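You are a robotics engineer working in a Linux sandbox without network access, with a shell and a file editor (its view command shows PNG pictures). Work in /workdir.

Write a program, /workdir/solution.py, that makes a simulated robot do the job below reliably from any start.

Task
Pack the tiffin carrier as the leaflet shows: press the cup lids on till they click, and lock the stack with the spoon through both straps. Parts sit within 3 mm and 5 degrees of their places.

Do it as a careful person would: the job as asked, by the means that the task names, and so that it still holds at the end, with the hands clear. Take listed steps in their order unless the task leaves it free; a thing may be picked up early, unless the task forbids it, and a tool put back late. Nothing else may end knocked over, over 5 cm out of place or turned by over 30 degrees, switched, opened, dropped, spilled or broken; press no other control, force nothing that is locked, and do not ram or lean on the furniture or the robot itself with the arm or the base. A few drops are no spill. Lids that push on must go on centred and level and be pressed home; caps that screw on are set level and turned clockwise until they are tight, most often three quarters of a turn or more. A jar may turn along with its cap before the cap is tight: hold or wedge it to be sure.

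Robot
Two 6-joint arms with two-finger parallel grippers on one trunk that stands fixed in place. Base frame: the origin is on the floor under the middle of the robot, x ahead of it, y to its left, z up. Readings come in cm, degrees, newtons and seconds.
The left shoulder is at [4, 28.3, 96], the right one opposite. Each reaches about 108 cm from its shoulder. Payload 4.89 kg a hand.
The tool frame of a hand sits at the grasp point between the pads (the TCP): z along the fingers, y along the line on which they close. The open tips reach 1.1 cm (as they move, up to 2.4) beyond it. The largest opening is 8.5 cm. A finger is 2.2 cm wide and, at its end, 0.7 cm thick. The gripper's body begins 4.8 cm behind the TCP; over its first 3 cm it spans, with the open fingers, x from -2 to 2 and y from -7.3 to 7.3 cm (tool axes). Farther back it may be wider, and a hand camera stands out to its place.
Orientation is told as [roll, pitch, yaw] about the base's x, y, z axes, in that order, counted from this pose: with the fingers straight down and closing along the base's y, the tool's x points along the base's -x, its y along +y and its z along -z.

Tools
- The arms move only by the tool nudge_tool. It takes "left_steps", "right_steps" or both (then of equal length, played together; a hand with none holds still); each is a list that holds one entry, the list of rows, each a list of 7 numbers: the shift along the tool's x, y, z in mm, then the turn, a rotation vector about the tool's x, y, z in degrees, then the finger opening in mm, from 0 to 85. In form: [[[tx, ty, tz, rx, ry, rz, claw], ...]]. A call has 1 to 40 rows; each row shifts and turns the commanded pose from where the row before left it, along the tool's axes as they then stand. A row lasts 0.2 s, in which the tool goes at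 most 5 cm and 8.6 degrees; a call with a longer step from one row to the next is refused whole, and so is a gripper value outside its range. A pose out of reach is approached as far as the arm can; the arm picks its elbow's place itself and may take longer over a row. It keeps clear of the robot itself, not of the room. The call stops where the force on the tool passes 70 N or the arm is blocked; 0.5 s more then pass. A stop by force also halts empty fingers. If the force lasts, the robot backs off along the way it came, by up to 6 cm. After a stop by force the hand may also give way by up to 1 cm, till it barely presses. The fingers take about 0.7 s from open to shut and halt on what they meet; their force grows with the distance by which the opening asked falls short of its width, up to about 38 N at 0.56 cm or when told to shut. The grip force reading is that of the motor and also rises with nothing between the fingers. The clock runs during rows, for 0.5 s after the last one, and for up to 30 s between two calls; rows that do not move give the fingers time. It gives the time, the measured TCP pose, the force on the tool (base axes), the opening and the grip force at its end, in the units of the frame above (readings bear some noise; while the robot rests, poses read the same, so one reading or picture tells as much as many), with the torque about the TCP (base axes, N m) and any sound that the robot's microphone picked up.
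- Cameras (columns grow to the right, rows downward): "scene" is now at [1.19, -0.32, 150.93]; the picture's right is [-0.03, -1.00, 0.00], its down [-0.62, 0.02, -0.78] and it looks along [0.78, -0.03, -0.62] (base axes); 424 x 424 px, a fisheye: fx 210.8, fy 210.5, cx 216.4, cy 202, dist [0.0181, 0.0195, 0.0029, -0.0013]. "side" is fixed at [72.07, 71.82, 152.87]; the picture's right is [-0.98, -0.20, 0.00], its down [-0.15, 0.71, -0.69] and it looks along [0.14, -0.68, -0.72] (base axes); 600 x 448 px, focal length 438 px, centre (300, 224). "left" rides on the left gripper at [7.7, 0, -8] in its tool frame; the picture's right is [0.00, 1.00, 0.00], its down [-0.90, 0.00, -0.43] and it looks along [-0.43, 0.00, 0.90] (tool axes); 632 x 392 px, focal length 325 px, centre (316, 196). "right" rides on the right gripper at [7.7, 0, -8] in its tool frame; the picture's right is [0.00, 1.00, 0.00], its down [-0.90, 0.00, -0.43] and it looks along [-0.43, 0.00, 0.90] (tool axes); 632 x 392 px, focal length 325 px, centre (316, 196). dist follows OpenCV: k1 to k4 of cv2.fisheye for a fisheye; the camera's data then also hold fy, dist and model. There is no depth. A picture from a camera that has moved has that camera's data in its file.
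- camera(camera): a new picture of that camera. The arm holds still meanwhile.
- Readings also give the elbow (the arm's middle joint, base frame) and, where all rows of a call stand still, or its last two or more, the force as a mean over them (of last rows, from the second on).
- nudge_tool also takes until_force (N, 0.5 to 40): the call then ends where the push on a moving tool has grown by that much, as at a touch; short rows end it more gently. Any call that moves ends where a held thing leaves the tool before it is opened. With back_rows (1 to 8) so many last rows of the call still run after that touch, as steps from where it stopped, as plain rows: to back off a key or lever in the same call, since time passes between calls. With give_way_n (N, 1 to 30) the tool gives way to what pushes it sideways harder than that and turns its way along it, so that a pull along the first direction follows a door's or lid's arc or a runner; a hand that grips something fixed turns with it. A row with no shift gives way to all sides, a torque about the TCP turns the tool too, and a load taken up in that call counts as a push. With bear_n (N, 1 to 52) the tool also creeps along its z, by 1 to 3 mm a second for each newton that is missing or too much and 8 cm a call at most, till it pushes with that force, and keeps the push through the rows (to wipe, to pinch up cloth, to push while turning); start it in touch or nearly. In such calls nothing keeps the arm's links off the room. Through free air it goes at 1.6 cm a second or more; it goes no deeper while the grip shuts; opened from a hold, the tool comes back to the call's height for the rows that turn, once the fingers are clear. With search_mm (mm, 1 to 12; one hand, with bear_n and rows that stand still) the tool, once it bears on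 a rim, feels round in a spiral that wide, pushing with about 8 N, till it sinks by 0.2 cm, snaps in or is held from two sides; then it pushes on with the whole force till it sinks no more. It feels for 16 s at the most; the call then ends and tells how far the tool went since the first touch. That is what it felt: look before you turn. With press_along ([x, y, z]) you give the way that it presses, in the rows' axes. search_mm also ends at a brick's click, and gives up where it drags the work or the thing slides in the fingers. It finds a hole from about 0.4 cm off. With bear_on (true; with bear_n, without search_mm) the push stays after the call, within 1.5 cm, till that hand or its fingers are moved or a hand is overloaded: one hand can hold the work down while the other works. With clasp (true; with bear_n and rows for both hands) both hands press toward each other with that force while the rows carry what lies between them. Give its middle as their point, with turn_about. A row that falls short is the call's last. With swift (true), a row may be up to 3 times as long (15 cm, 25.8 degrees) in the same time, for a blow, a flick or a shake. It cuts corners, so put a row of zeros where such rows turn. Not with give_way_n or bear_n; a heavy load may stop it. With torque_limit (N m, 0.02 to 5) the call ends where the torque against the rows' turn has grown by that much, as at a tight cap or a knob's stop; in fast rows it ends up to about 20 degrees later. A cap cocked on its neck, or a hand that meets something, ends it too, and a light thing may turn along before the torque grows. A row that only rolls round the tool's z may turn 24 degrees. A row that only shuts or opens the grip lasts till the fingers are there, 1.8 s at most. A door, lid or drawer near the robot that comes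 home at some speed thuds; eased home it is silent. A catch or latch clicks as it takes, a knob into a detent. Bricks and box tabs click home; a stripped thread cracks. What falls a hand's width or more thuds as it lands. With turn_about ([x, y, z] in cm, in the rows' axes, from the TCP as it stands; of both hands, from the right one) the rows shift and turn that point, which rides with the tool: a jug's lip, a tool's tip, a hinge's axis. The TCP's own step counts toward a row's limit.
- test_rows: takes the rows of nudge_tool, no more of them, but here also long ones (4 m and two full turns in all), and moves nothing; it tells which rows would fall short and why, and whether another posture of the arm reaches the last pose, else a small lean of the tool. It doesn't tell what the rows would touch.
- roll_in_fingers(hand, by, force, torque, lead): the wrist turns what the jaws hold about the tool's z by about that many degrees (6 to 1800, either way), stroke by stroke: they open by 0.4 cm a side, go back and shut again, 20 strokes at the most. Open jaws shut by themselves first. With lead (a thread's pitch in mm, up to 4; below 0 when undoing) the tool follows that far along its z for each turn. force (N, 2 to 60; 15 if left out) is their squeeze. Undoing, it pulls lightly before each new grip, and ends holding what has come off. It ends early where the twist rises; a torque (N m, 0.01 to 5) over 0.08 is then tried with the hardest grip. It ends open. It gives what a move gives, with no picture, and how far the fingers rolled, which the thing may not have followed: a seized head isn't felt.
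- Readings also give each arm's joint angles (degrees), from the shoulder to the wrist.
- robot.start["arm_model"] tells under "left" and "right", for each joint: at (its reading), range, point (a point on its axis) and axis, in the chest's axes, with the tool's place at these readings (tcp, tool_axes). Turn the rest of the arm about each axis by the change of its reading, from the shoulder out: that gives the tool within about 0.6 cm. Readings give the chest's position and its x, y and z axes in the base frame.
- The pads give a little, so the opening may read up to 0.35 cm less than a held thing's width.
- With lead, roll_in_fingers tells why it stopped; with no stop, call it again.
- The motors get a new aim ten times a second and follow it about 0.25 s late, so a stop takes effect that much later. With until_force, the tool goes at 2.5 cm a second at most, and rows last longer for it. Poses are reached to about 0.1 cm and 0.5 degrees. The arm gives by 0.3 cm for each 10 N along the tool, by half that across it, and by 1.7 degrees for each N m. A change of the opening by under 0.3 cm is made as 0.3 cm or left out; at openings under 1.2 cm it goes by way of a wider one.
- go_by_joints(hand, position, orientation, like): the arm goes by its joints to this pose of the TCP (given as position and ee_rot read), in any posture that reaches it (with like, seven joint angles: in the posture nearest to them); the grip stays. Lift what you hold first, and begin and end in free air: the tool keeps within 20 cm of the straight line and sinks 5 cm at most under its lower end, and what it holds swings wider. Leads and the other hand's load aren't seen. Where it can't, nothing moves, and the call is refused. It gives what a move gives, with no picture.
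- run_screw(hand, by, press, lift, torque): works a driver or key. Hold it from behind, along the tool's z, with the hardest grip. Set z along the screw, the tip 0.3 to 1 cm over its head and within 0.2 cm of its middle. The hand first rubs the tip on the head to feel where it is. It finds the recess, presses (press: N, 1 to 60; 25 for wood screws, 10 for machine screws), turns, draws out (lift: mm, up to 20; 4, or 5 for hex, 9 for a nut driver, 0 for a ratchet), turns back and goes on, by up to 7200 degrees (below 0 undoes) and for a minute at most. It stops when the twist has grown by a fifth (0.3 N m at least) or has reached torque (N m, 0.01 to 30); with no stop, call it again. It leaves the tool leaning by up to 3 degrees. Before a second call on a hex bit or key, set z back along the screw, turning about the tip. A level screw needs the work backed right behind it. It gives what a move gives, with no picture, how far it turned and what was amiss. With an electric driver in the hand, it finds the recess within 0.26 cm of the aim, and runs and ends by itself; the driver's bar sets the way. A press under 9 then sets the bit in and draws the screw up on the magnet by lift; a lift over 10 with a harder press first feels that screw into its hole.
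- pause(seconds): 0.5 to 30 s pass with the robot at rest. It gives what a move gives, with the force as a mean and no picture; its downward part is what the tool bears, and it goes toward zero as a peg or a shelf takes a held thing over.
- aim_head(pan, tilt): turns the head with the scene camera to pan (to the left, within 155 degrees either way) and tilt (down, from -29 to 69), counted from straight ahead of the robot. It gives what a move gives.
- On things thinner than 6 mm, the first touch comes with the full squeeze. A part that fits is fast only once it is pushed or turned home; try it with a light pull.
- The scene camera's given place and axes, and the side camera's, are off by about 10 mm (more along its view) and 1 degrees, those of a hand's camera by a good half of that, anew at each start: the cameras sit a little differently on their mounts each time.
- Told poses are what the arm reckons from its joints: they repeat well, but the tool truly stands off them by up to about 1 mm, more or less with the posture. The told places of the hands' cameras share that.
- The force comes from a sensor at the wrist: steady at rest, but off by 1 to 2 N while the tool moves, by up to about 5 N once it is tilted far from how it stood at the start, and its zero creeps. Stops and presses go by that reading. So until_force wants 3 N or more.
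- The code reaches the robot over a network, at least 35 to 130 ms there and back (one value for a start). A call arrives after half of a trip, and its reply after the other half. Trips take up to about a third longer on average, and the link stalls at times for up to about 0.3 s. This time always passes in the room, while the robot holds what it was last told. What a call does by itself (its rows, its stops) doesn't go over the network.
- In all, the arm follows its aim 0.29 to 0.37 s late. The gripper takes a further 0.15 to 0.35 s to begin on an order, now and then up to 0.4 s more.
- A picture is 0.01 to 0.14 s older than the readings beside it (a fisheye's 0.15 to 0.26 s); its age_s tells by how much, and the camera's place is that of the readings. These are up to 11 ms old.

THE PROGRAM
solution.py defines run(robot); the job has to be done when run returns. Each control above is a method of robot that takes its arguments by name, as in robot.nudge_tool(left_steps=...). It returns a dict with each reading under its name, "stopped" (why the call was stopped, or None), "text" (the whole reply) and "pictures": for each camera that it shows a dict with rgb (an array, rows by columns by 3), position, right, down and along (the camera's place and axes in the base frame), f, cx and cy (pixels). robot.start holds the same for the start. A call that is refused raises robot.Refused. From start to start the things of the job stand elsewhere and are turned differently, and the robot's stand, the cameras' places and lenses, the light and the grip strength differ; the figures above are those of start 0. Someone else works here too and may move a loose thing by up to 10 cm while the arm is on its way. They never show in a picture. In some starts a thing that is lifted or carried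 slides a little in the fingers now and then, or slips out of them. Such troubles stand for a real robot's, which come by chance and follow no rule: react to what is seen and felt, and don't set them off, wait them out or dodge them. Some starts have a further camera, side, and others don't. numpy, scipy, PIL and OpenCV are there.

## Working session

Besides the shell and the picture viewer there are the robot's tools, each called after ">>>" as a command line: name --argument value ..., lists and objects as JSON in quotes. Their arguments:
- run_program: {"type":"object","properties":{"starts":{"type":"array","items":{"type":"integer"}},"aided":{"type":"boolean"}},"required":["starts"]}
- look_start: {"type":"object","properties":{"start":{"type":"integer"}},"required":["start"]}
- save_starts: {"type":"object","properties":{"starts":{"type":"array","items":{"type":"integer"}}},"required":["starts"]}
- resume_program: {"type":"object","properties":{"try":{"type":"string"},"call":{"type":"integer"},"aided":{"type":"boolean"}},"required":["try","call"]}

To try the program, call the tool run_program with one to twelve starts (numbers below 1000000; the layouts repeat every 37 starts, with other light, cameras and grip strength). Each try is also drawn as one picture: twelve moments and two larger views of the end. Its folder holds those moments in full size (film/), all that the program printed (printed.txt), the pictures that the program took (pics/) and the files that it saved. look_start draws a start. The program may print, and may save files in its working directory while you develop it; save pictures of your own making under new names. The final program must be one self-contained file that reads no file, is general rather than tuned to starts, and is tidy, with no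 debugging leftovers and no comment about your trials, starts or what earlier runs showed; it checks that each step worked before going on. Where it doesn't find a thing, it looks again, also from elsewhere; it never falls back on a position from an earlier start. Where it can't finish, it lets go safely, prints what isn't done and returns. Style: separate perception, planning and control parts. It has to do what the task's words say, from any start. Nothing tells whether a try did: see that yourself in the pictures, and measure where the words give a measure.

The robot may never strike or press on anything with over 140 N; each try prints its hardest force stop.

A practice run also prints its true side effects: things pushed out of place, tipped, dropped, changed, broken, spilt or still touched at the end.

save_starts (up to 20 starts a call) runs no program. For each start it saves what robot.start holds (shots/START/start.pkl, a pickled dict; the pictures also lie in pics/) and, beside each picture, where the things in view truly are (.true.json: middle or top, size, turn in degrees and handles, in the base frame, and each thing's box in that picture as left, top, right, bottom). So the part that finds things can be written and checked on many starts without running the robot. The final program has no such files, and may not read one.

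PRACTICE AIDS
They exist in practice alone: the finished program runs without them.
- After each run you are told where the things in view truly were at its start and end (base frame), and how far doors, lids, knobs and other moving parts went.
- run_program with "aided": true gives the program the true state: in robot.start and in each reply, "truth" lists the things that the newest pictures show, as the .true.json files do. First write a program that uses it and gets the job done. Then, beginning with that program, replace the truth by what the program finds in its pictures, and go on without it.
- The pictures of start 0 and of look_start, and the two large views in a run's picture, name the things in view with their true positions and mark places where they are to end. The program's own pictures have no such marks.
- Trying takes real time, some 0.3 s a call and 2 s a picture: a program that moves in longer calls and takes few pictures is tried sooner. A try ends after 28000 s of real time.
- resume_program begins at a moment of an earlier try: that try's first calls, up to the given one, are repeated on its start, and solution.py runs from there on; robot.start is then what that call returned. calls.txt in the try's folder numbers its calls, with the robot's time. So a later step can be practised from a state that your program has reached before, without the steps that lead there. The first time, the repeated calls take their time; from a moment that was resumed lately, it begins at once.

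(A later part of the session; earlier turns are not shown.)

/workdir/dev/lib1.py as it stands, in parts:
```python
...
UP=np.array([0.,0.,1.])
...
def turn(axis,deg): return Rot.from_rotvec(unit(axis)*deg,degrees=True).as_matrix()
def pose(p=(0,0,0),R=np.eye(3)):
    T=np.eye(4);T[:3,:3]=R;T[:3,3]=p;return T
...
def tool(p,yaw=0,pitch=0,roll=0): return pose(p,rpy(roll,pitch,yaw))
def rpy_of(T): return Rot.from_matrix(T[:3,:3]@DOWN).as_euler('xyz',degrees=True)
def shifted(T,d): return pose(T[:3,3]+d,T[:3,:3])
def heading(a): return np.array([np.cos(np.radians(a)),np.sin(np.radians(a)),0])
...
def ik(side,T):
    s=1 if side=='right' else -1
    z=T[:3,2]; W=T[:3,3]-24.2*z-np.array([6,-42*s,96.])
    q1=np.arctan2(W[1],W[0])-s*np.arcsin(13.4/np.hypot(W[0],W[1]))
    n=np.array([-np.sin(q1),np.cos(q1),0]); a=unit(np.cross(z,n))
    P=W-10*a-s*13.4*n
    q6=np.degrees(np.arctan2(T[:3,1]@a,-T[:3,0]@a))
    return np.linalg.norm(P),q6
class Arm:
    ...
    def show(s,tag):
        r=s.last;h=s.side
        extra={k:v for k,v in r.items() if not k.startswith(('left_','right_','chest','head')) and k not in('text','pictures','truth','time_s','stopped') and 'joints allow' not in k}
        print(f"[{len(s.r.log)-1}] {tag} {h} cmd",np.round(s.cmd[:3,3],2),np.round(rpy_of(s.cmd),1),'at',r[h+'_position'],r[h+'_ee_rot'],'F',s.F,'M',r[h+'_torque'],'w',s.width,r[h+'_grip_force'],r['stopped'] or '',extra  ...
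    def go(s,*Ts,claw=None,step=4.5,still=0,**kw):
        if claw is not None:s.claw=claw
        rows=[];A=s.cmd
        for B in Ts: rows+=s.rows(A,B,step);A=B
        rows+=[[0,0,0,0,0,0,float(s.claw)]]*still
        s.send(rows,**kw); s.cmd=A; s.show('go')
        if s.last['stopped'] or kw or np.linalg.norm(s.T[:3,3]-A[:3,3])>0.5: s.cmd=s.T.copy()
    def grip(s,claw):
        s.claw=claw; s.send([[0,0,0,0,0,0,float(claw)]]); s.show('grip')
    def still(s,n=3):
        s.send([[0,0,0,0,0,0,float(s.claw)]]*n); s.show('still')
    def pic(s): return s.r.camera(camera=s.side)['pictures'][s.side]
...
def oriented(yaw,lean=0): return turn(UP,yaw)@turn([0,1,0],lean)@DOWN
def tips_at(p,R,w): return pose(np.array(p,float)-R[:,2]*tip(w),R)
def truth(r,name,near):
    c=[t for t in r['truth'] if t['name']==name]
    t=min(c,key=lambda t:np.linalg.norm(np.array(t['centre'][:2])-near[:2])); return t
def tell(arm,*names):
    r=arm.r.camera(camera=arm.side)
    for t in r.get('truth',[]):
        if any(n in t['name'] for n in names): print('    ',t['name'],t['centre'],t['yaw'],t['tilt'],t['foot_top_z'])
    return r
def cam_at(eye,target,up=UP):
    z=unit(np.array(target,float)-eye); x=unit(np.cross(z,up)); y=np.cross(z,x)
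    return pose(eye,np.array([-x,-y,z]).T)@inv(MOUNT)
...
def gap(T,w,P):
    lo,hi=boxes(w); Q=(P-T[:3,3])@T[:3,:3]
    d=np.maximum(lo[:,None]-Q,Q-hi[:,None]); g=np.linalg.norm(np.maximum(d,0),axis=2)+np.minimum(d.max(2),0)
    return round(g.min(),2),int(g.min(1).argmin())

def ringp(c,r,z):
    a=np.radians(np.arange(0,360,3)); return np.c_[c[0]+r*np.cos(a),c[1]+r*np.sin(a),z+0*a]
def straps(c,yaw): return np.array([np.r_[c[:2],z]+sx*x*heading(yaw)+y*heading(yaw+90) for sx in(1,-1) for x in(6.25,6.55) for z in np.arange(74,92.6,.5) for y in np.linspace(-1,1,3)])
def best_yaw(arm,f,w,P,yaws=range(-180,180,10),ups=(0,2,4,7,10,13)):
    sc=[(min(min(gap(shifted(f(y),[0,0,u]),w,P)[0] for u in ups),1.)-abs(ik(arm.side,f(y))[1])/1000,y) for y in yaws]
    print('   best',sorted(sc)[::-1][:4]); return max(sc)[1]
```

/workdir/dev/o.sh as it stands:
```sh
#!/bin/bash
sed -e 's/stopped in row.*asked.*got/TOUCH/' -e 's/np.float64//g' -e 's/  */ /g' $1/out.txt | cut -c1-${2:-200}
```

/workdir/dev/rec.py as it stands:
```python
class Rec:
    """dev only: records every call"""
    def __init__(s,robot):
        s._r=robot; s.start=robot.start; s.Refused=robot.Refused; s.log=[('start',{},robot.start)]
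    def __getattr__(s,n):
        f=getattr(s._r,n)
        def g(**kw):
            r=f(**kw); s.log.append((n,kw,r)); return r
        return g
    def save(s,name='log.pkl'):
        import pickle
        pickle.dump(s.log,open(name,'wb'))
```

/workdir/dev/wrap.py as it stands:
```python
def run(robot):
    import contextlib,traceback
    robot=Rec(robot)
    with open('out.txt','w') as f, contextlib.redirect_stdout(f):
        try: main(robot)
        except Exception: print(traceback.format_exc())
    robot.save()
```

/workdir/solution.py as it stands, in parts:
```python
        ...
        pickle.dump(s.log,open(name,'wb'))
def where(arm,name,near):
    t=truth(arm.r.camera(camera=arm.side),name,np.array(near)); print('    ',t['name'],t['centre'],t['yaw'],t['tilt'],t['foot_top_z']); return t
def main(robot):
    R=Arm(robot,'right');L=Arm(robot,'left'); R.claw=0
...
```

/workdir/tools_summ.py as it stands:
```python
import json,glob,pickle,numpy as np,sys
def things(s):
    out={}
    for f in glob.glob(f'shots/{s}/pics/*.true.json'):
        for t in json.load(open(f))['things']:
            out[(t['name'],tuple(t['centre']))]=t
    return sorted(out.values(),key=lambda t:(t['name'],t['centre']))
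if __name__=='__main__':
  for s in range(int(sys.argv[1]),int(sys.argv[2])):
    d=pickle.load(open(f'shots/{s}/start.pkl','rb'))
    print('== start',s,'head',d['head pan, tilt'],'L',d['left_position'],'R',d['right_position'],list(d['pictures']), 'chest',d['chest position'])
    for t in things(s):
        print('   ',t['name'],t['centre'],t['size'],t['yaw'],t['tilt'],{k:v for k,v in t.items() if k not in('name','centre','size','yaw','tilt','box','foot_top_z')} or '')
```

View /workdir/pics/m1.png

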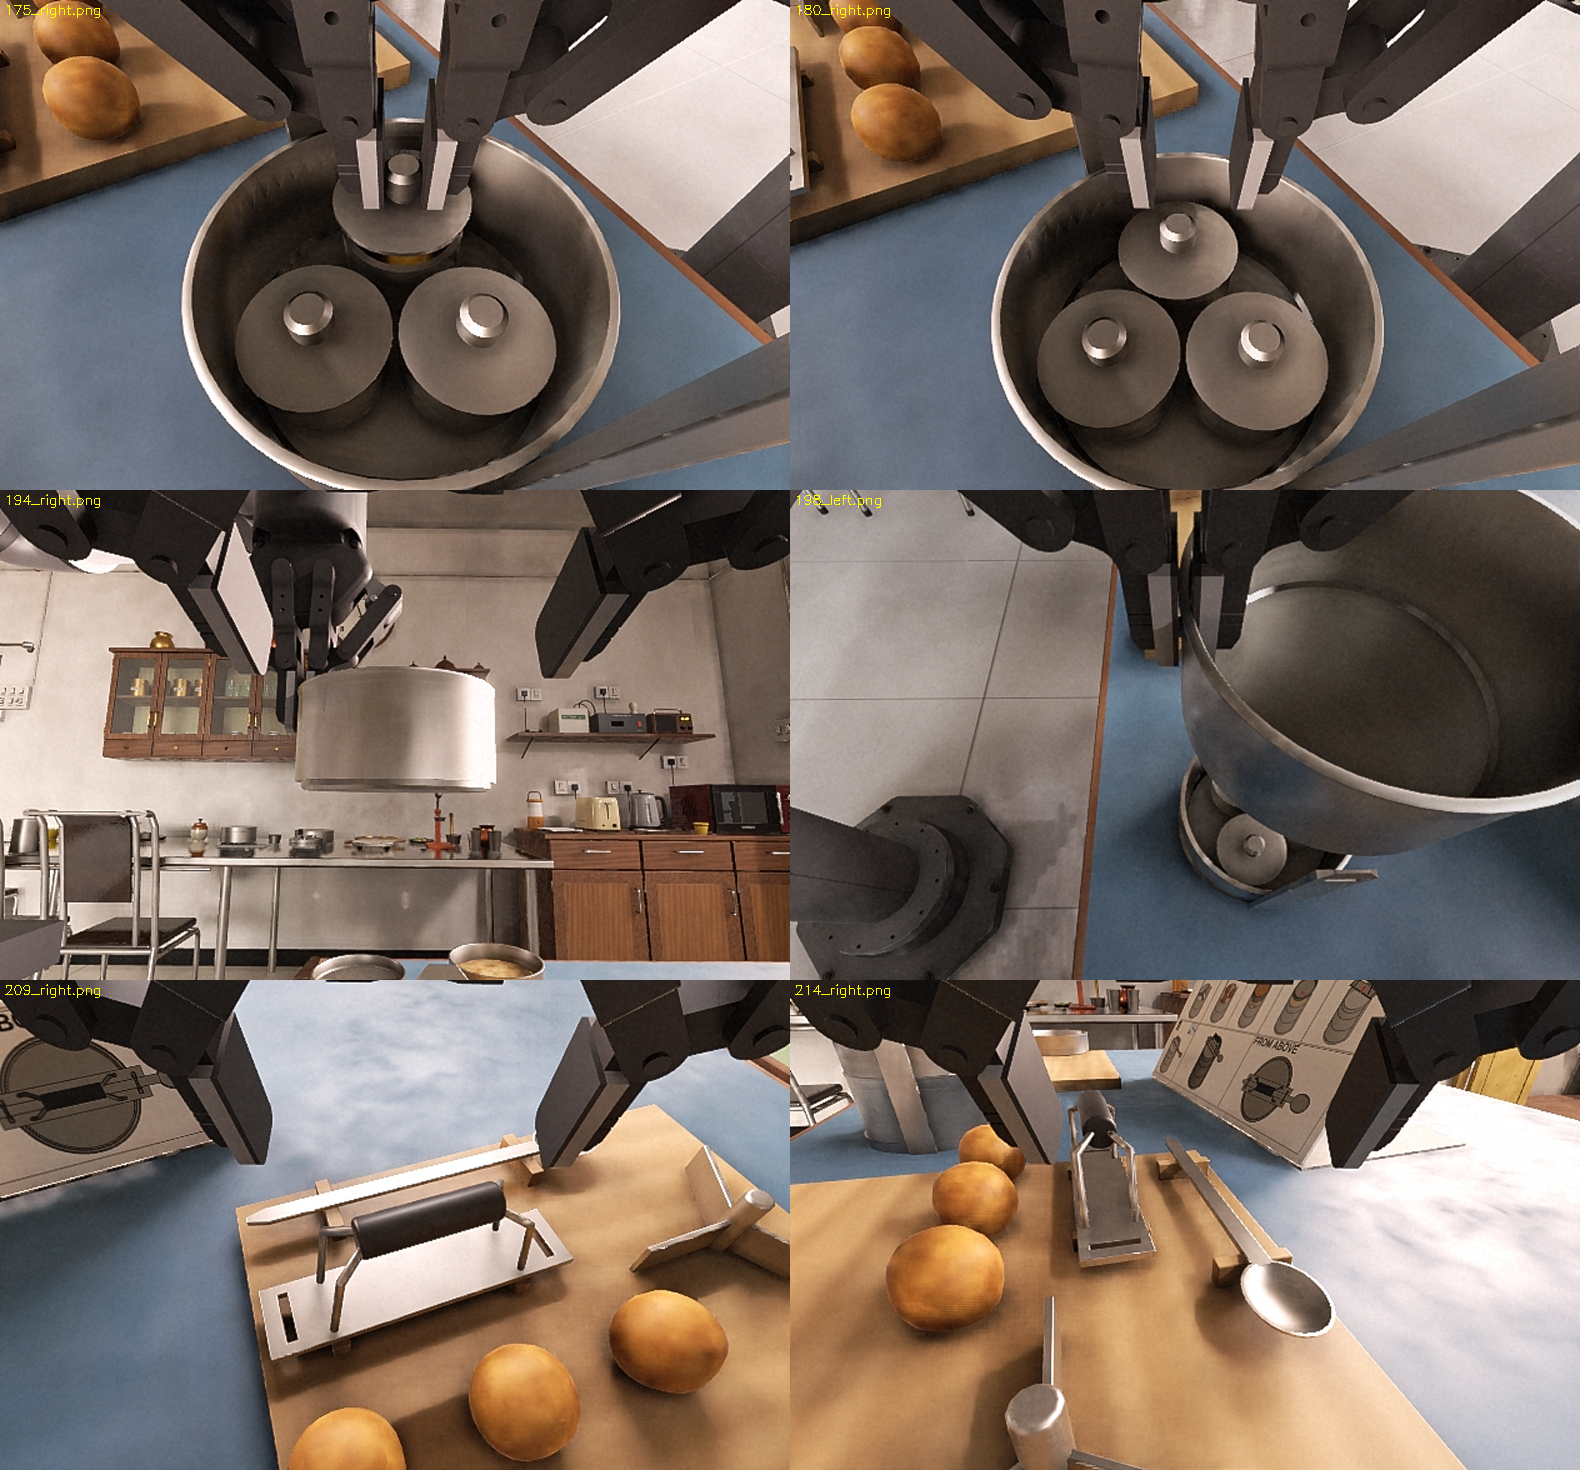

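```bash
cd /workdir; tail -1 runs/013_start6/calls.txt; sed -i 's/stopped in row.\*asked.\*got/stopped in row [0-9]*[^;]*asked; the commanded[^{]*got/' dev/o.sh; cat dev/o.sh
python - <<'E'
s=open('/workdir/dev/lib1.py').read()
s=s.replace("r['stopped'] or '',extra or '')","(r['stopped'] or '')[:18],extra or '')")
s+='''def where(arm,name,near):
    t=truth(arm.r.camera(camera=arm.side),name,np.array(near)); print('    ',t['name'],t['centre'],t['yaw'],t['tilt'],t['foot_top_z']); return t
'''
open('/workdir/dev/lib1.py','w').write(s)
E
cat > dev/e5.py <<'E'
def main(robot):
    R=Arm(robot,'right');L=Arm(robot,'left')
    fc=np.array([72.0,-3.2]); OB=np.r_[straps(fc,-90),ringp(fc,5.75,85.9)]
    D=pose([83.92,-42.47,75.6],turn(UP,1)); g=tips_at([0,0,2.3],oriented(-1-30),1.2); G=D@g
    R.go(shifted(G,[0,0,3]),claw=30); R.pic(); R.go(G,until_force=5); R.grip(0); R.go(shifted(G,[0,0,22])); where(R,'tiffin divider',[84,-42])
    P=pose(np.r_[fc,80.4],turn(UP,30))@g
    R.go(shifted(P,[0,0,16])); R.go(shifted(P,[0,0,6.5]),still=2); where(R,'tiffin divider',fc); R.go(shifted(P,[0,0,-.7]),until_force=4,step=.3); R.grip(25); R.go(shifted(P,[0,0,16])); where(R,'tiffin divider',fc)
    for cc,b,claw in(([79.8,-20.8],180,0),([79.9,-27.6],60,37),([80,-34.4],-60,35)):
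        cc=np.r_[cc,77.4]; G=tips_at(cc-[0,0,.6],oriented(0,-12),4)
        G=tips_at(cc-[0,0,.6],oriented(60,-12),4)
        R.go(shifted(G,[0,0,22]),shifted(G,[0,0,3.5]),claw=52); R.pic(); R.go(G,until_force=5); R.grip(claw); R.still(); R.go(shifted(G,[0,0,22])); where(R,'fried dumpling',cc)
        P=tips_at(np.r_[fc,82.2-.6]+3.3*heading(b),oriented(b,-12),4); print(gap(P,4.5,OB))
        R.go(shifted(P,np.r_[0,0,17]-1.5*heading(b))); R.go(shifted(P,np.r_[0,0,7]-1*heading(b)),shifted(P,[0,0,3]),until_force=5); R.pic(); R.go(shifted(P,[0,0,-.6]),until_force=3,step=.2); where(R,'fried dumpling',P[:3,3])
        R.grip(46); R.still(); R.go(shifted(P,[0,0,3]),shifted(P,np.r_[0,0,7]-1*heading(b)),shifted(P,np.r_[0,0,17]-1.5*heading(b)),until_force=5); where(R,'fried dumpling',P[:3,3])
    tell(R,'dumpling','divider'); R.go(tool([55,-35,108]),claw=85)
    for name,c,h,depth,z in(('flatbread tin',[83.3,42],3.6,1.3,85.4),('tiffin cover',[65.5,41.8],2,.9,88.5)):
        g=tips_at([-5.92,0,h-depth],oriented(90),0.3); G=pose(np.r_[c,75.6])@g
        L.go(shifted(G,[0,0,22]),shifted(G,[0,0,3]),claw=20);L.pic(); L.go(G,until_force=5); L.grip(0); L.go(shifted(G,[0,0,4]),step=1)
        L.go(shifted(G,[0,0,24]),pose([70,10,101.])@g); t=where(L,name,[70,10]); d=np.array(t['centre'])-[70,10,101+h/2]
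        R.go(cam_at(np.array([70,-14,100.]),[70,10,103])); R.pic(); R.go(tool([55,-35,108]))
        P=shifted(pose(np.r_[fc,z])@g,-d)
        L.go(shifted(P,[0,0,94-z]),still=2); L.pic()
        L.go(shifted(P,[0,0,1.5]),until_force=5); L.go(shifted(P,[0,0,-1]),until_force=5,step=0.2)
        L.grip(15); L.go(shifted(L.cmd,[0,0,12])); tell(L,name,'frame'); L.go(tool([55,30,108]),claw=85)
    Hn=pose([86.5,-26.2,76.4],turn(UP,-89)); g=tips_at([0,0,3.7],oriented(180),1.6); G=Hn@g
    R.go(shifted(G,[0,0,24]),shifted(G,[0,0,3]),claw=35); R.pic(); R.go(G,until_force=5); R.grip(0); R.go(shifted(G,[0,0,22])); where(R,'tiffin handle',[86,-26])
    P=pose([71.9,-3.15,90.5],turn(UP,-90))@g
    R.go(shifted(P,[0,0,7]),shifted(P,[0,0,2.7]),still=2); where(R,'tiffin handle',fc); where(R,'tiffin frame',fc)
    R.go(shifted(P,[0,0,-.7]),until_force=5,step=.2); R.pic(); R.grip(35); R.go(shifted(R.cmd,[0,0,6])); tell(R,'handle','frame')
    R.go(cam_at(np.array([72,-22,96.]),[72,-5,93]),claw=85); R.pic(); R.go(tool([70,-35,105]))
E
cat dev/lib1.py dev/rec.py dev/e5.py dev/wrap.py > solution.py; python - <<'E'
import sys; sys.path.insert(0,'/workdir/dev')
from lib1 import *
T=cam_at(np.array([72,-22,96.]),[72,-5,93]); print(T[:3,3],rpy_of(T),ik('right',T))
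E
```

```text
178 368.8 s nudge_tool
#!/bin/bash
sed -e 's/stopped in row [0-9]*[^;]*asked; the commanded[^{]*got/TOUCH/' -e 's/np.float64//g' -e 's/  */ /g' $1/out.txt | cut -c1-${2:-200}
[ 72.         -11.01568711  97.62419194] [ 1.90833281e-14 -5.45057664e+01  9.00000000e+01] (np.float64(57.90372669157892), np.float64(-93.17532823675097))
```

>>> resume_program --try "013_start6" --call 178 --aided true

```text
start 6: the program ran to its end; ended at 586 s after 116 calls; force stops 1, the hardest at 110 N; side effects: tiffin kachori broken; tiffin kachori broken; tiffin kachori broken; picture: runs/014_start6/film.png
truly, at the start (base frame, cm): tiffin frame middle [75.9, -6.5, 83.2], turned -54.0 degrees; deep tiffin tin middle [69.5, 13.8, 78.6], turned 151.0 degrees; tiffin cover middle [65.5, 41.8, 76.6], turned -159.0 degrees; flatbread tin middle [83.3, 42.0, 77.4], turned -164.0 degrees; relish cup middle [64.9, -21.5, 77.1], turned 91.0 degrees; tiffin divider middle [83.9, -41.1, 77.4], turned 1.0 degrees; fried dumpling middle [79.8, -20.8, 77.4], turned 91.0 degrees; relish cup middle [65.0, -29.3, 77.1], turned 91.0 degrees; deep tiffin tin middle [85.6, 11.8, 78.3], turned -179.0 degrees; fried dumpling middle [79.9, -27.6, 77.4], turned 131.0 degrees; tiffin handle middle [86.5, -26.2, 79.1], turned -89.0 degrees; relish cup middle [70.7, -38.1, 77.1], turned 33.0 degrees; fried dumpling middle [80.0, -34.4, 77.4], turned 171.0 degrees; locking spoon middle [92.3, -29.6, 76.7], turned -89.0 degrees; relish cup lid middle [72.6, -21.4, 76.7], turned 91.0 degrees; relish cup lid middle [72.7, -29.2, 76.7], turned 91.0 degrees
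truly, at the end (base frame, cm): tiffin frame middle [74.9, -30.4, 85.8], turned 162.0 degrees; deep tiffin tin middle [75.9, -30.4, 80.1], turned 41.0 degrees; tiffin cover middle [71.7, -2.9, 78.1], turned -159.0 degrees; flatbread tin middle [71.7, -3.0, 75.8], turned -164.0 degrees; relish cup middle [74.5, -33.4, 78.9], turned -12.0 degrees; tiffin divider middle [76.1, -30.3, 85.0], turned -79.0 degrees; fried dumpling middle [74.7, -27.0, 84.0], turned 79.0 degrees; relish cup middle [77.9, -30.1, 79.5], turned -19.0 degrees; deep tiffin tin middle [74.9, -30.5, 85.5], turned 72.0 degrees; fried dumpling middle [80.0, -27.6, 76.4], turned 131.0 degrees; tiffin handle middle [71.9, -3.3, 81.8], turned -91.0 degrees; relish cup middle [73.3, -28.7, 78.7], turned -80.0 degrees; fried dumpling middle [80.2, -34.4, 76.4], turned 171.0 degrees; locking spoon middle [92.3, -29.6, 76.7], turned -89.0 degrees; relish cup lid middle [77.5, -30.1, 81.5], turned 101.0 degrees; relish board middle [78.6, -33.3, 75.4], turned -89.0 degrees
```

```bash
cd /workdir; dev/o.sh runs/014_start6 | sed -e 's/cmd \[[^]]*\] \[[^]]*\]//' -e 's/M \[[^]]*\]//'; ls runs/014_start6/pics/*.png | xargs -n1 basename | tr '\n' ' '
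```

```text
[1] go right  at [83.8, -42.44, 83.25] [-0.1, 0.4, -29.9] F [-0.2 -0.1 0.5]  w 3.0 0.0 
[3] go right  at [83.83, -42.46, 80.23] [-0.1, 0.2, -29.9] F [ 0.1 -0.2 0.4]  w 3.0 0.0 
[4] grip right  at [83.83, -42.46, 80.22] [0.0, 0.2, -29.9] F [-0.21 -0.13 0.52]  w 1.28 31.6 
[5] go right  at [83.92, -42.43, 102.32] [-0.1, 0.3, -29.9] F [-0.1 -0.6 -0.9]  w 1.28 31.8 
 tiffin divider [83.9, -41.1, 99.5] 1.0 0 [97.7, 101.3]
[7] go right  at [72.01, -3.17, 101.11] [0.1, 0.2, -0.8] F [-0.4 -0.9 -0.7]  w 1.28 31.9 
[8] go right  at [71.99, -3.17, 91.56] [0.2, 0.2, -0.9] F [ 0.03 -0.08 -0.61]  w 1.28 31.8 
 tiffin divider [71.4, -2.0, 88.8] 30.0 0 [86.9, 90.6]
[10] go right  at [72.02, -3.14, 86.13] [0.1, 0.2, -0.9] F [-0.3 0.2 -0.6]  w 1.28 32.1 TOUCH"}
[11] grip right  at [72.02, -3.13, 86.15] [0.1, 0.2, -0.9] F [-0.17 0.36 -0.28]  w 2.44 0.0 
[12] go right  at [71.96, -3.18, 101.12] [-0.2, -0.2, -0.9] F [-0.3 -0.2 -0.4]  w 2.44 0.0 
 tiffin divider [71.4, -2.0, 82.2] 28.0 0 [80.4, 84.0]
[14] go right  at [79.53, -21.21, 82.58] [0.0, -11.8, 60.0] F [0.1 0.3 0.2]  w 5.25 0.2 
[16] go right  at [79.47, -21.23, 79.05] [0.0, -11.9, 60.0] F [-0.2 0.2 -0.2]  w 5.25 0.0 
[17] grip right  at [79.48, -21.25, 79.23] [-0.1, -11.9, 60.0] F [-0.82 -0.16 1.79]  w 1.55 30.8 
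[18] still right  at [79.49, -21.24, 79.24] [-0.1, -11.9, 60.0] F [-0.97 -0.25 3.01]  w 1.45 31.7 
[19] go right  at [79.49, -21.24, 101.08] [0.0, -11.8, 60.0] F [ 0.2 0. -1.4]  w 1.45 32.0 
 fried dumpling [79.7, -20.7, 99.2] 91.0 0 [97.4, 101.1]
((-0.58), 12)
[21] go right  at [70.67, -3.18, 100.86] [0.1, -12.0, 179.9] F [ 0.7 -1.1 -0.9]  w 1.45 31.5 
[22] go right  at [69.15, -3.21, 86.84] [0.1, -12.0, 179.8] F [-0.1 -1.4 -0.3]  w 1.45 31.7 
[24] go right  at [69.15, -3.22, 86.54] [0.2, -12.0, 179.8] F [-0.3 -0.1 -0.9]  w 1.45 31.8 TOUCH"}
 fried dumpling [68.5, -3.2, 84.7] -149.0 0 [82.9, 86.5]
[26] grip right  at [69.14, -3.19, 86.53] [0.3, -12.0, 179.8] F [-0.54 0.8 -0.77]  w 3.8 0.0 
[27] still right  at [69.14, -3.19, 86.53] [0.3, -12.0, 179.8] F [-0.55 0.67 -0.77]  w 3.8 0.0 
[28] go right  at [69.15, -3.17, 86.53] [0.2, -12.1, 179.9] F [-1.2 -0.1 -2. ]  w 3.8 0.0 TOUCH"}
 fried dumpling [68.6, -3.3, 82.3] -147.0 0 [80.5, 84.1]
[30] go right  at [80.02, -27.96, 89.67] [-0.9, -11.1, 59.8] F [-0.5 0.6 -6. ]  w 3.89 0.0 stopped in row 21 {'stops so far': '1, the har
[32] go right  at [80.05, -27.87, 89.87] [-1.3, -11.8, 60.0] F [-1. 1.2 0.6]  w 3.93 0.1 TOUCH"}
[33] grip right  at [80.05, -27.87, 89.89] [-1.1, -11.7, 59.9] F [-0.34 1.37 0.18]  w 3.53 0.0 {'stops so far': '1, the hardest at 11
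[34] still right  at [80.05, -27.87, 89.89] [-1.2, -11.7, 59.9] F [-0.34 1.62 0.18]  w 3.53 0.1 {'stops so far': '1, the hardest at 1
[35] go right  at [79.65, -28.06, 101.06] [0.0, -12.0, 60.1] F [ 0. 0.4 -0.9]  w 3.67 0.0 {'stops so far': '1, the hardest at 110 N'}
 fried dumpling [80.0, -27.6, 76.5] 131.0 0 [74.7, 78.3]
((-0.32), 4)
[37] go right  at [72.53, -2.14, 100.87] [0.0, -11.9, 60.1] F [0.1 0.3 0. ]  w 3.67 0.1 {'stops so far': '1, the hardest at 110 N'}
[38] go right  at [73.35, -0.77, 86.91] [0.0, -12.0, 60.1] F [-0.3 0.4 -0.4]  w 3.67 0.0 {'stops so far': '1, the hardest at 110 N'}
[40] go right  at [73.37, -0.78, 83.2] [0.0, -12.0, 60.1] F [ 0.1 0.3 -0.5]  w 3.67 0.0 {'stops so far': '1, the hardest at 110 N'}
 fried dumpling [76.0, -26.5, 84.7] 100.0 79 [81.6, 87.7]
[42] grip right  at [73.37, -0.78, 83.19] [0.0, -12.0, 60.1] F [-0.05 0.24 -0.08]  w 4.6 0.1 {'stops so far': '1, the hardest at 110 N'}
[43] still right  at [73.37, -0.78, 83.19] [0.0, -12.0, 60.1] F [-0.05 0.26 -0.06]  w 4.6 0.1 {'stops so far': '1, the hardest at 110 N'}
[44] go right  at [72.7, -2.06, 100.86] [0.0, -12.0, 60.1] F [ 0.2 0.1 -0.8]  w 4.6 0.2 {'stops so far': '1, the hardest at 110 N'}
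 fried dumpling [76.0, -26.5, 84.7] 100.0 79 [81.6, 87.7]
[46] go right  at [79.73, -34.87, 84.9] [3.4, -12.8, 58.6] F [ 2.3 -0.2 51. ]  w 5.75 15.6 {'stops so far': '1, the hardest at 110 N'}
[48] go right  at [79.84, -34.97, 85.04] [4.3, -12.6, 58.2] F [-1.6 1.2 10.6]  w 5.4 3.4 TOUCH"}
[49] grip right  at [79.75, -34.97, 85.38] [4.9, -12.1, 58.0] F [-5.38 0.62 14.6 ]  w 3.67 6.1 {'stops so far': '1, the hardest at 110 N'
[50] still right  at [79.8, -34.97, 85.39] [4.8, -12.2, 58.1] F [-4.96 0.24 16.41]  w 3.67 5.6 {'stops so far': '1, the hardest at 110 N
[51] go right  at [79.69, -34.78, 100.59] [-0.4, -12.1, 59.9] F [-0.3 0.2 -0.8]  w 3.49 0.0 {'stops so far': '1, the hardest at 110 N'}
 fried dumpling [80.2, -34.4, 76.4] 171.0 1 [74.6, 78.2]
((-0.32), 5)
[53] go right  at [72.65, -4.22, 100.42] [0.5, -12.3, -60.2] F [-0.2 -0.9 1. ]  w 3.49 0.2 {'stops so far': '1, the hardest at 110 N'}
[54] go right  at [73.47, -5.62, 86.32] [0.4, -12.2, -60.1] F [-0.5 -0.3 0.3]  w 3.49 0.1 {'stops so far': '1, the hardest at 110 N'}
[56] go right  at [73.45, -5.61, 83.24] [-0.1, -12.1, -60.0] F [-0.6 -0.9 1.3]  w 3.49 0.1 {'stops so far': '1, the hardest at 110 N'}
 fried dumpling [74.7, -27.0, 84.0] 79.0 107 [80.7, 87.2]
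[58] grip right  at [73.45, -5.61, 83.23] [-0.1, -12.1, -60.0] F [-0.61 -0.71 1.01]  w 4.56 0.0 {'stops so far': '1, the hardest at 110 
[59] still right  at [73.45, -5.61, 83.23] [-0.1, -12.1, -60.0] F [-0.61 -0.74 1.04]  w 4.56 0.1 {'stops so far': '1, the hardest at 110
[60] go right  at [72.68, -4.41, 100.83] [-0.1, -12.1, -60.0] F [ 0.3 -1.1 -0.2]  w 4.56 0.0 {'stops so far': '1, the hardest at 110 N'}
 fried dumpling [74.7, -27.0, 84.0] 79.0 107 [80.7, 87.2]
 tiffin divider [76.2, -30.4, 85.0] -79.0 10 [82.4, 87.7]
 fried dumpling [74.7, -27.0, 84.0] 79.0 107 [80.7, 87.2]
 fried dumpling [80.0, -27.6, 76.4] 131.0 0 [74.6, 78.2]
 fried dumpling [80.2, -34.4, 76.4] 171.0 1 [74.6, 78.2]
[63] go right  at [55.01, -34.99, 107.94] [0.2, 0.1, 0.0] F [ 0.2 0.2 -0.4]  w 8.53 0.1 {'stops so far': '1, the hardest at 110 N'}
[64] go left  at [77.34, 42.09, 83.36] [0.2, 0.1, 89.8] F [ 0.1 -0.1 0.2]  w 1.99 0.0 {'stops so far': '1, the hardest at 110 N'}
[66] go left  at [77.37, 42.09, 80.34] [0.2, 0.1, 89.8] F [-0.1 -0.1 0.4]  w 1.95 0.1 {'stops so far': '1, the hardest at 110 N'}
[67] grip left  at [77.36, 42.09, 80.33] [0.2, 0.1, 89.8] F [-0.1 -0.19 0.27]  w 0.44 29.1 {'stops so far': '1, the hardest at 110 N'}
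[68] go left  at [77.32, 41.97, 84.33] [0.0, 0.0, 90.3] F [ 0.2 -0.3 -2.7]  w 0.44 29.8 {'stops so far': '1, the hardest at 110 N'}
[69] go left  at [64.12, 9.83, 105.6] [0.1, -0.1, 90.3] F [ 0. 0.4 -2.4]  w 0.44 29.0 {'stops so far': '1, the hardest at 110 N'}
 flatbread tin [70.0, 9.8, 102.6] -163.0 0 [100.7, 104.5]
[71] go right  at [69.91, -3.89, 104.84] [-0.3, -71.8, 90.3] F [ 0.5 -0.3 -2.5]  w 8.53 0.1 {'stops so far': '1, the hardest at 110 N'}
[73] go right  at [55.03, -34.97, 107.93] [0.4, -0.2, 0.2] F [-0.1 0.1 -0.3]  w 8.53 0.0 {'stops so far': '1, the hardest at 110 N'}
[74] go left  at [66.19, -3.11, 98.78] [-0.2, -0.2, 90.3] F [ 0.07 -0.45 -1.9 ]  w 0.44 29.2 {'stops so far': '1, the hardest at 110 N'}
[76] go left  at [66.23, -3.09, 91.65] [-0.2, -0.2, 90.3] F [ 0.6 -0.2 -1.9]  w 0.44 28.8 {'stops so far': '1, the hardest at 110 N'}
[77] go left  at [66.12, -2.95, 89.41] [0.1, 0.2, 89.9] F [-0.3 0.1 -1.5]  w 0.44 29.3 {'stops so far': '1, the hardest at 110 N'}
[78] grip left  at [66.11, -2.96, 89.4] [0.1, 0.2, 89.9] F [-0.22 -0.33 -0.63]  w 1.47 0.0 {'stops so far': '1, the hardest at 110 N'}
[79] go left  at [66.13, -2.93, 101.41] [0.1, 0.2, 89.9] F [-0.3 0. -0.8]  w 1.47 0.0 {'stops so far': '1, the hardest at 110 N'}
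 tiffin frame [75.0, -30.4, 85.8] 162.0 10 [75.3, 96.4]
 flatbread tin [71.7, -3.0, 75.8] -164.0 0 [74.0, 77.6]
[81] go left  at [54.88, 29.94, 108.07] [-0.1, -0.3, 0.2] F [ 0.6 -0.3 -0.3]  w 8.48 0.1 {'stops so far': '1, the hardest at 110 N'}
[82] go left  at [59.48, 41.8, 82.23] [0.2, 0.0, 90.3] F [-0.6 -0.3 0.4]  w 2.04 0.1 {'stops so far': '1, the hardest at 110 N'}
[84] go left  at [59.49, 41.81, 79.21] [0.1, 0.0, 90.2] F [ 0.1 -0.1 0.3]  w 2.04 0.0 {'stops so far': '1, the hardest at 110 N'}
[85] grip left  at [59.48, 41.81, 79.21] [0.2, 0.0, 90.2] F [ 0.1 -0.29 0.26]  w 0.44 28.9 {'stops so far': '1, the hardest at 110 N'}
[86] go left  at [59.48, 41.8, 83.14] [0.0, -0.1, 89.8] F [-0.1 -0.2 -1.5]  w 0.44 29.5 {'stops so far': '1, the hardest at 110 N'}
[87] go left  at [63.96, 10.01, 104.53] [-0.1, -0.2, 89.7] F [ 0.3 0.4 -0.9]  w 0.44 28.6 {'stops so far': '1, the hardest at 110 N'}
 tiffin cover [69.9, 9.9, 101.9] -159.0 0 [100.8, 102.9]
[89] go right  at [69.9, -3.98, 104.82] [-0.1, -71.9, 90.1] F [ 0.6 -0.2 -2.1]  w 8.53 0.0 {'stops so far': '1, the hardest at 110 N'}
[91] go right  at [55.0, -35.0, 107.97] [0.1, -0.3, 0.1] F [-0.3 -0.2 0.2]  w 8.53 0.0 {'stops so far': '1, the hardest at 110 N'}
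[92] go left  at [66.04, -3.18, 97.55] [-0.1, -0.2, 89.7] F [ 0.24 -0.23 -1.01]  w 0.44 28.9 {'stops so far': '1, the hardest at 110 N'}
[94] go left  at [66.06, -3.18, 93.6] [-0.1, -0.2, 89.7] F [ 0.6 -0.5 -0.9]  w 0.44 28.4 {'stops so far': '1, the hardest at 110 N'}
[95] go left  at [66.2, -3.07, 91.09] [-0.1, 0.2, 90.2] F [ 0.2 -0.3 -0.8]  w 0.44 29.3 {'stops so far': '1, the hardest at 110 N'}
[96] grip left  at [66.2, -3.06, 91.11] [-0.1, 0.2, 90.2] F [ 0.05 -0.28 -0.09]  w 1.47 0.1 {'stops so far': '1, the hardest at 110 N'}
[97] go left  at [66.23, -3.06, 103.05] [-0.1, 0.3, 90.3] F [ 0.3 0.3 -1. ]  w 1.47 0.1 {'stops so far': '1, the hardest at 110 N'}
 tiffin frame [75.0, -30.4, 85.8] 162.0 10 [75.3, 96.4]
 tiffin cover [71.7, -2.9, 78.1] -159.0 0 [77.1, 79.1]
[99] go left  at [55.04, 30.0, 108.06] [0.0, -0.1, -0.3] F [ 0.4 -0.4 -0.3]  w 8.53 0.1 {'stops so far': '1, the hardest at 110 N'}
[100] go right  at [86.5, -26.09, 85.54] [0.2, -0.1, 91.2] F [0.7 0.2 0. ]  w 3.57 0.1 {'stops so far': '1, the hardest at 110 N'}
[102] go right  at [86.52, -26.09, 82.5] [0.1, -0.1, 91.2] F [0.2 0. 0.3]  w 3.57 0.1 {'stops so far': '1, the hardest at 110 N'}
[103] grip right  at [86.53, -26.09, 82.51] [0.1, -0.1, 91.2] F [ 0.12 -0.15 0.44]  w 1.68 32.0 {'stops so far': '1, the hardest at 110 N'
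[104] go right  at [86.47, -26.25, 104.51] [-0.1, -0.1, 90.7] F [ 0.3 -0.7 -1.3]  w 1.68 31.8 {'stops so far': '1, the hardest at 110 N'}
 tiffin handle [86.4, -26.4, 101.2] -89.0 0 [98.4, 103.9]
[106] go right  at [71.88, -3.15, 99.33] [-0.2, 0.0, 90.2] F [ 0.59 -0.08 -1.19]  w 1.68 30.9 {'stops so far': '1, the hardest at 110 N'}
 tiffin handle [71.9, -3.3, 96.0] -90.0 1 [93.2, 98.7]
 tiffin frame [74.9, -30.4, 85.8] 162.0 10 [75.3, 96.4]
[109] go right  at [71.91, -3.18, 95.94] [-0.2, 0.0, 90.2] F [-0.1 -0.5 -0.4]  w 1.68 31.8 {'stops so far': '1, the hardest at 110 N'}
[111] grip right  at [71.91, -3.18, 95.95] [-0.2, 0.0, 90.2] F [ 0. -0.5 0.01]  w 3.57 0.2 {'heard': 'thud', 'stops so far': '1, the hardest at
[112] go right  at [71.9, -3.19, 101.92] [-0.2, 0.0, 90.2] F [ 0.4 0.1 -0.6]  w 3.57 0.0 {'stops so far': '1, the hardest at 110 N'}
 tiffin frame [74.9, -30.4, 85.8] 162.0 10 [75.3, 96.4]
 tiffin handle [71.9, -3.3, 81.8] -91.0 0 [79.1, 84.5]
[114] go right  at [71.93, -10.96, 97.69] [-0.4, -54.5, 90.2] F [ 0.8 0.2 -2.1]  w 8.53 0.0 {'stops so far': '1, the hardest at 110 N'}
[116] go right  at [69.82, -35.0, 104.98] [-0.1, 0.0, -0.3] F [ 0.2 0.1 -0.1]  w 8.53 0.1 {'stops so far': '1, the hardest at 110 N'}
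218_right.png 222_right.png 225_right.png 230_right.png 232_right.png 237_right.png 241_right.png 243_right.png 247_right.png 249_right.png 254_right.png 258_right.png 260_right.png 264_right.png 267_right.png 272_right.png 275_right.png 277_right.png 282_right.png 283_right.png 286_left.png 291_left.png 293_right.png 296_left.png 302_left.png 305_left.png 310_left.png 312_right.png 316_left.png 321_left.png 324_right.png 328_right.png 330_right.png 331_right.png 334_right.png 337_right.png 339_right.png 
```

```bash
cd /workdir; cat > dev/e6.py <<'E'
def main(robot):
    R=Arm(robot,'right');L=Arm(robot,'left')
    tr=robot.start['truth']; ds=[t for t in tr if t['name']=='fried dumpling']
    sp=[t for t in tr if t['name']=='locking spoon'][0]['centre']
    claws={92.3:(38,37,36),103.3:(35,34,33),93.2:(32,30,27)}[sp[0]]
    for d,claw in zip(ds,claws):
        OB=np.concatenate([ringp(t['centre'],min(t['size'][:2])/2,t['foot_top_z'][1]) for t in tr if t is not d and t['name'] in('fried dumpling','relish cup','relish cup lid','tiffin divider')])
        hd=[t for t in tr if t['name']=='tiffin handle'][0]; OB=np.r_[OB,[np.array(hd['centre'])+[x,y,z] for x in(-1.7,1.7) for y in np.arange(-7.4,7.5,.5) for z in(-2.5,0)]]
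        cc=np.array(d['centre']); f=lambda y: tips_at(cc-[0,0,.8],oriented(y,-8),3.6)
        G=f(best_yaw(R,f,5.2,OB,range(-60,61,15),(0,2)))
        R.go(shifted(R.cmd,[0,0,104-R.cmd[2,3]]),shifted(G,[0,0,24]),shifted(G,[0,0,3.5]),claw=52); t=where(R,'fried dumpling',cc); G=shifted(G,np.array(t['centre'])-cc); cc=np.array(t['centre'])
        R.go(shifted(G,[0,0,3.5]),G,until_force=5); print('CLAW',claw); R.grip(claw); R.still(); R.go(shifted(G,[0,0,12])); where(R,'fried dumpling',cc)
        R.go(shifted(G,[-8,0,12]),shifted(G,[0,0,12]),shifted(G,[0,0,3])); where(R,'fried dumpling',cc)
        R.go(G,step=.5,still=1); R.grip(48); R.go(shifted(G,[0,0,4])); where(R,'fried dumpling',cc)
E
cat dev/lib1.py dev/rec.py dev/e6.py dev/wrap.py > solution.py; python tools_summ.py 5 6 | grep -i "dump\|spoon"
```

```text
    fried dumpling [74.2, -21.0, 77.4] [4.0, 4.0, 3.6] -81.0 0 
    fried dumpling [75.8, -39.7, 77.4] [4.0, 4.0, 3.6] 66.0 0 
    fried dumpling [80.3, -21.7, 77.4] [4.0, 4.0, 3.6] -69.0 0 
    locking spoon [93.2, -29.4, 76.7] [21.5, 3.2, 0.8] -90.0 0 
```

>>> run_program --starts '[6,0,5]' --aided true

```text
start 6: the program ran to its end; ended at 52 s after 39 calls; force stops 0; side effects: none; picture: runs/015_start6/film.png
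truly, at the start (base frame, cm): tiffin frame middle [75.9, -6.5, 83.2], turned -54.0 degrees; deep tiffin tin middle [69.5, 13.8, 78.6], turned 151.0 degrees; tiffin cover middle [65.5, 41.8, 76.6], turned -159.0 degrees; flatbread tin middle [83.3, 42.0, 77.4], turned -164.0 degrees; relish cup middle [64.9, -21.5, 77.1], turned 91.0 degrees; tiffin divider middle [83.9, -41.1, 77.4], turned 1.0 degrees; fried dumpling middle [79.8, -20.8, 77.4], turned 91.0 degrees; relish cup middle [65.0, -29.3, 77.1], turned 91.0 degrees; deep tiffin tin middle [85.6, 11.8, 78.3], turned -179.0 degrees; fried dumpling middle [79.9, -27.6, 77.4], turned 131.0 degrees; tiffin handle middle [86.5, -26.2, 79.1], turned -89.0 degrees; relish cup middle [70.7, -38.1, 77.1], turned 33.0 degrees; fried dumpling middle [80.0, -34.4, 77.4], turned 171.0 degrees; locking spoon middle [92.3, -29.6, 76.7], turned -89.0 degrees; relish cup lid middle [72.6, -21.4, 76.7], turned 91.0 degrees; relish cup lid middle [72.7, -29.2, 76.7], turned 91.0 degrees
truly, at the end (base frame, cm): tiffin frame middle [75.9, -6.5, 83.2], turned -54.0 degrees; deep tiffin tin middle [69.5, 13.8, 78.6], turned 151.0 degrees; tiffin cover middle [65.5, 41.8, 76.6], turned -159.0 degrees; flatbread tin middle [83.3, 42.0, 77.4], turned -164.0 degrees; relish cup middle [64.9, -21.5, 77.1], turned 91.0 degrees; tiffin divider middle [83.9, -41.1, 77.4], turned 1.0 degrees; fried dumpling middle [79.8, -20.8, 77.4], turned 91.0 degrees; relish cup middle [65.0, -29.3, 77.1], turned 91.0 degrees; deep tiffin tin middle [85.6, 11.8, 78.3], turned -179.0 degrees; fried dumpling middle [79.9, -27.6, 77.4], turned 131.0 degrees; tiffin handle middle [86.5, -26.2, 79.1], turned -89.0 degrees; relish cup middle [70.7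, -38.1, 77.1], turned 33.0 degrees; fried dumpling middle [80.0, -34.5, 77.4], turned 171.0 degrees; locking spoon middle [92.3, -29.6, 76.7], turned -89.0 degrees; relish cup lid middle [72.6, -21.4, 76.7], turned 91.0 degrees; relish cup lid middle [72.7, -29.2, 76.7], turned 91.0 degrees

start 0: the program ran to its end; ended at 52 s after 39 calls; force stops 0; side effects: tiffin kachori broken; tiffin kachori broken; picture: runs/015_start0/film.png
truly, at the start (base frame, cm): tiffin frame middle [86.4, -4.1, 83.2], turned 8.0 degrees; deep tiffin tin middle [80.3, 12.1, 78.6], turned -97.0 degrees; tiffin cover middle [81.2, 34.8, 76.6], turned -106.0 degrees; flatbread tin middle [98.2, 36.1, 77.4], turned -106.0 degrees; relish cup middle [76.0, -21.5, 77.1], turned 90.0 degrees; tiffin divider middle [94.4, -46.2, 77.4], turned 101.0 degrees; fried dumpling middle [90.9, -21.0, 77.4], turned 90.0 degrees; relish cup middle [76.0, -29.3, 77.1], turned 90.0 degrees; deep tiffin tin middle [97.1, 16.7, 78.6], turned 88.0 degrees; fried dumpling middle [87.6, -28.4, 77.4], turned -155.0 degrees; tiffin handle middle [97.5, -26.5, 79.1], turned -90.0 degrees; relish cup middle [76.0, -37.1, 77.1], turned 90.0 degrees; fried dumpling middle [90.9, -34.6, 77.4], turned 170.0 degrees; locking spoon middle [103.3, -30.0, 76.7], turned -90.0 degrees; relish cup lid middle [83.7, -21.5, 76.7], turned 90.0 degrees; relish cup lid middle [80.6, -46.3, 76.7], turned -54.0 degrees
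truly, at the end (base frame, cm): tiffin frame middle [86.4, -4.1, 83.2], turned 8.0 degrees; deep tiffin tin middle [80.3, 12.1, 78.6], turned -97.0 degrees; tiffin cover middle [81.2, 34.8, 76.6], turned -106.0 degrees; flatbread tin middle [98.2, 36.1, 77.4], turned -106.0 degrees; relish cup middle [76.0, -21.5, 77.1], turned 90.0 degrees; tiffin divider middle [94.4, -46.2, 77.4], turned 101.0 degrees; fried dumpling middle [90.9, -21.1, 77.4], turned 90.0 degrees; relish cup middle [76.0, -29.3, 77.1], turned 90.0 degrees; deep tiffin tin middle [97.1, 16.7, 78.6], turned 88.0 degrees; fried dumpling middle [87.6, -28.5, 77.4], turned -155.0 degrees; tiffin handle middle [97.5, -26.5, 79.1], turned -90.0 degrees; relish cup middle [76.0, -37.1, 77.1], turned 90.0 degrees; fried dumpling middle [90.9, -34.6, 77.4], turned 171.0 degrees; locking spoon middle [103.3, -30.0, 76.7], turned -90.0 degrees; relish cup lid middle [83.7, -21.5, 76.7], turned 90.0 degrees; relish cup lid middle [80.6, -46.3, 76.7], turned -54.0 degrees

start 5: the program ran to its end; ended at 53 s after 39 calls; force stops 0; side effects: tiffin kachori broken; tiffin kachori broken; picture: runs/015_start5/film.png
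truly, at the start (base frame, cm): tiffin frame middle [86.7, -4.2, 83.2], turned -108.0 degrees; deep tiffin tin middle [65.9, 19.6, 78.6], turned -114.0 degrees; tiffin cover middle [69.2, 40.1, 76.6], turned 123.0 degrees; flatbread tin middle [88.9, 42.0, 77.4], turned -161.0 degrees; relish cup middle [65.0, -22.1, 77.1], turned -62.0 degrees; tiffin divider middle [88.2, -47.2, 77.4], turned -174.0 degrees; fried dumpling middle [74.2, -21.0, 77.4], turned -81.0 degrees; relish cup middle [65.9, -28.9, 77.1], turned 90.0 degrees; deep tiffin tin middle [83.0, 17.6, 78.6], turned -179.0 degrees; fried dumpling middle [80.3, -21.7, 77.4], turned -69.0 degrees; tiffin handle middle [87.4, -26.0, 79.1], turned -90.0 degrees; relish cup middle [69.0, -36.7, 77.1], turned -80.0 degrees; fried dumpling middle [75.8, -39.7, 77.4], turned 66.0 degrees; locking spoon middle [93.2, -29.4, 76.7], turned -90.0 degrees; relish cup lid middle [64.9, -43.1, 76.7], turned -89.0 degrees; relish cup lid middle [73.0, -29.8, 76.7], turned 180.0 degrees
truly, at the end (base frame, cm): tiffin frame middle [86.7, -4.2, 83.2], turned -108.0 degrees; deep tiffin tin middle [65.9, 19.6, 78.6], turned -114.0 degrees; tiffin cover middle [69.2, 40.1, 76.6], turned 123.0 degrees; flatbread tin middle [88.9, 42.0, 77.4], turned -161.0 degrees; relish cup middle [65.0, -22.1, 77.1], turned -62.0 degrees; tiffin divider middle [88.2, -47.2, 77.4], turned -174.0 degrees; fried dumpling middle [74.2, -21.0, 77.4], turned -81.0 degrees; relish cup middle [65.9, -28.9, 77.1], turned 90.0 degrees; deep tiffin tin middle [83.0, 17.6, 78.6], turned -179.0 degrees; fried dumpling middle [80.3, -21.6, 77.4], turned -70.0 degrees; tiffin handle middle [87.4, -26.0, 79.1], turned -90.0 degrees; relish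 cup middle [69.0, -36.7, 77.1], turned -80.0 degrees; fried dumpling middle [75.8, -39.6, 77.4], turned 66.0 degrees; locking spoon middle [93.2, -29.4, 76.7], turned -90.0 degrees; relish cup lid middle [64.9, -43.1, 76.7], turned -89.0 degrees; relish cup lid middle [73.0, -29.8, 76.7], turned 180.0 degrees
```

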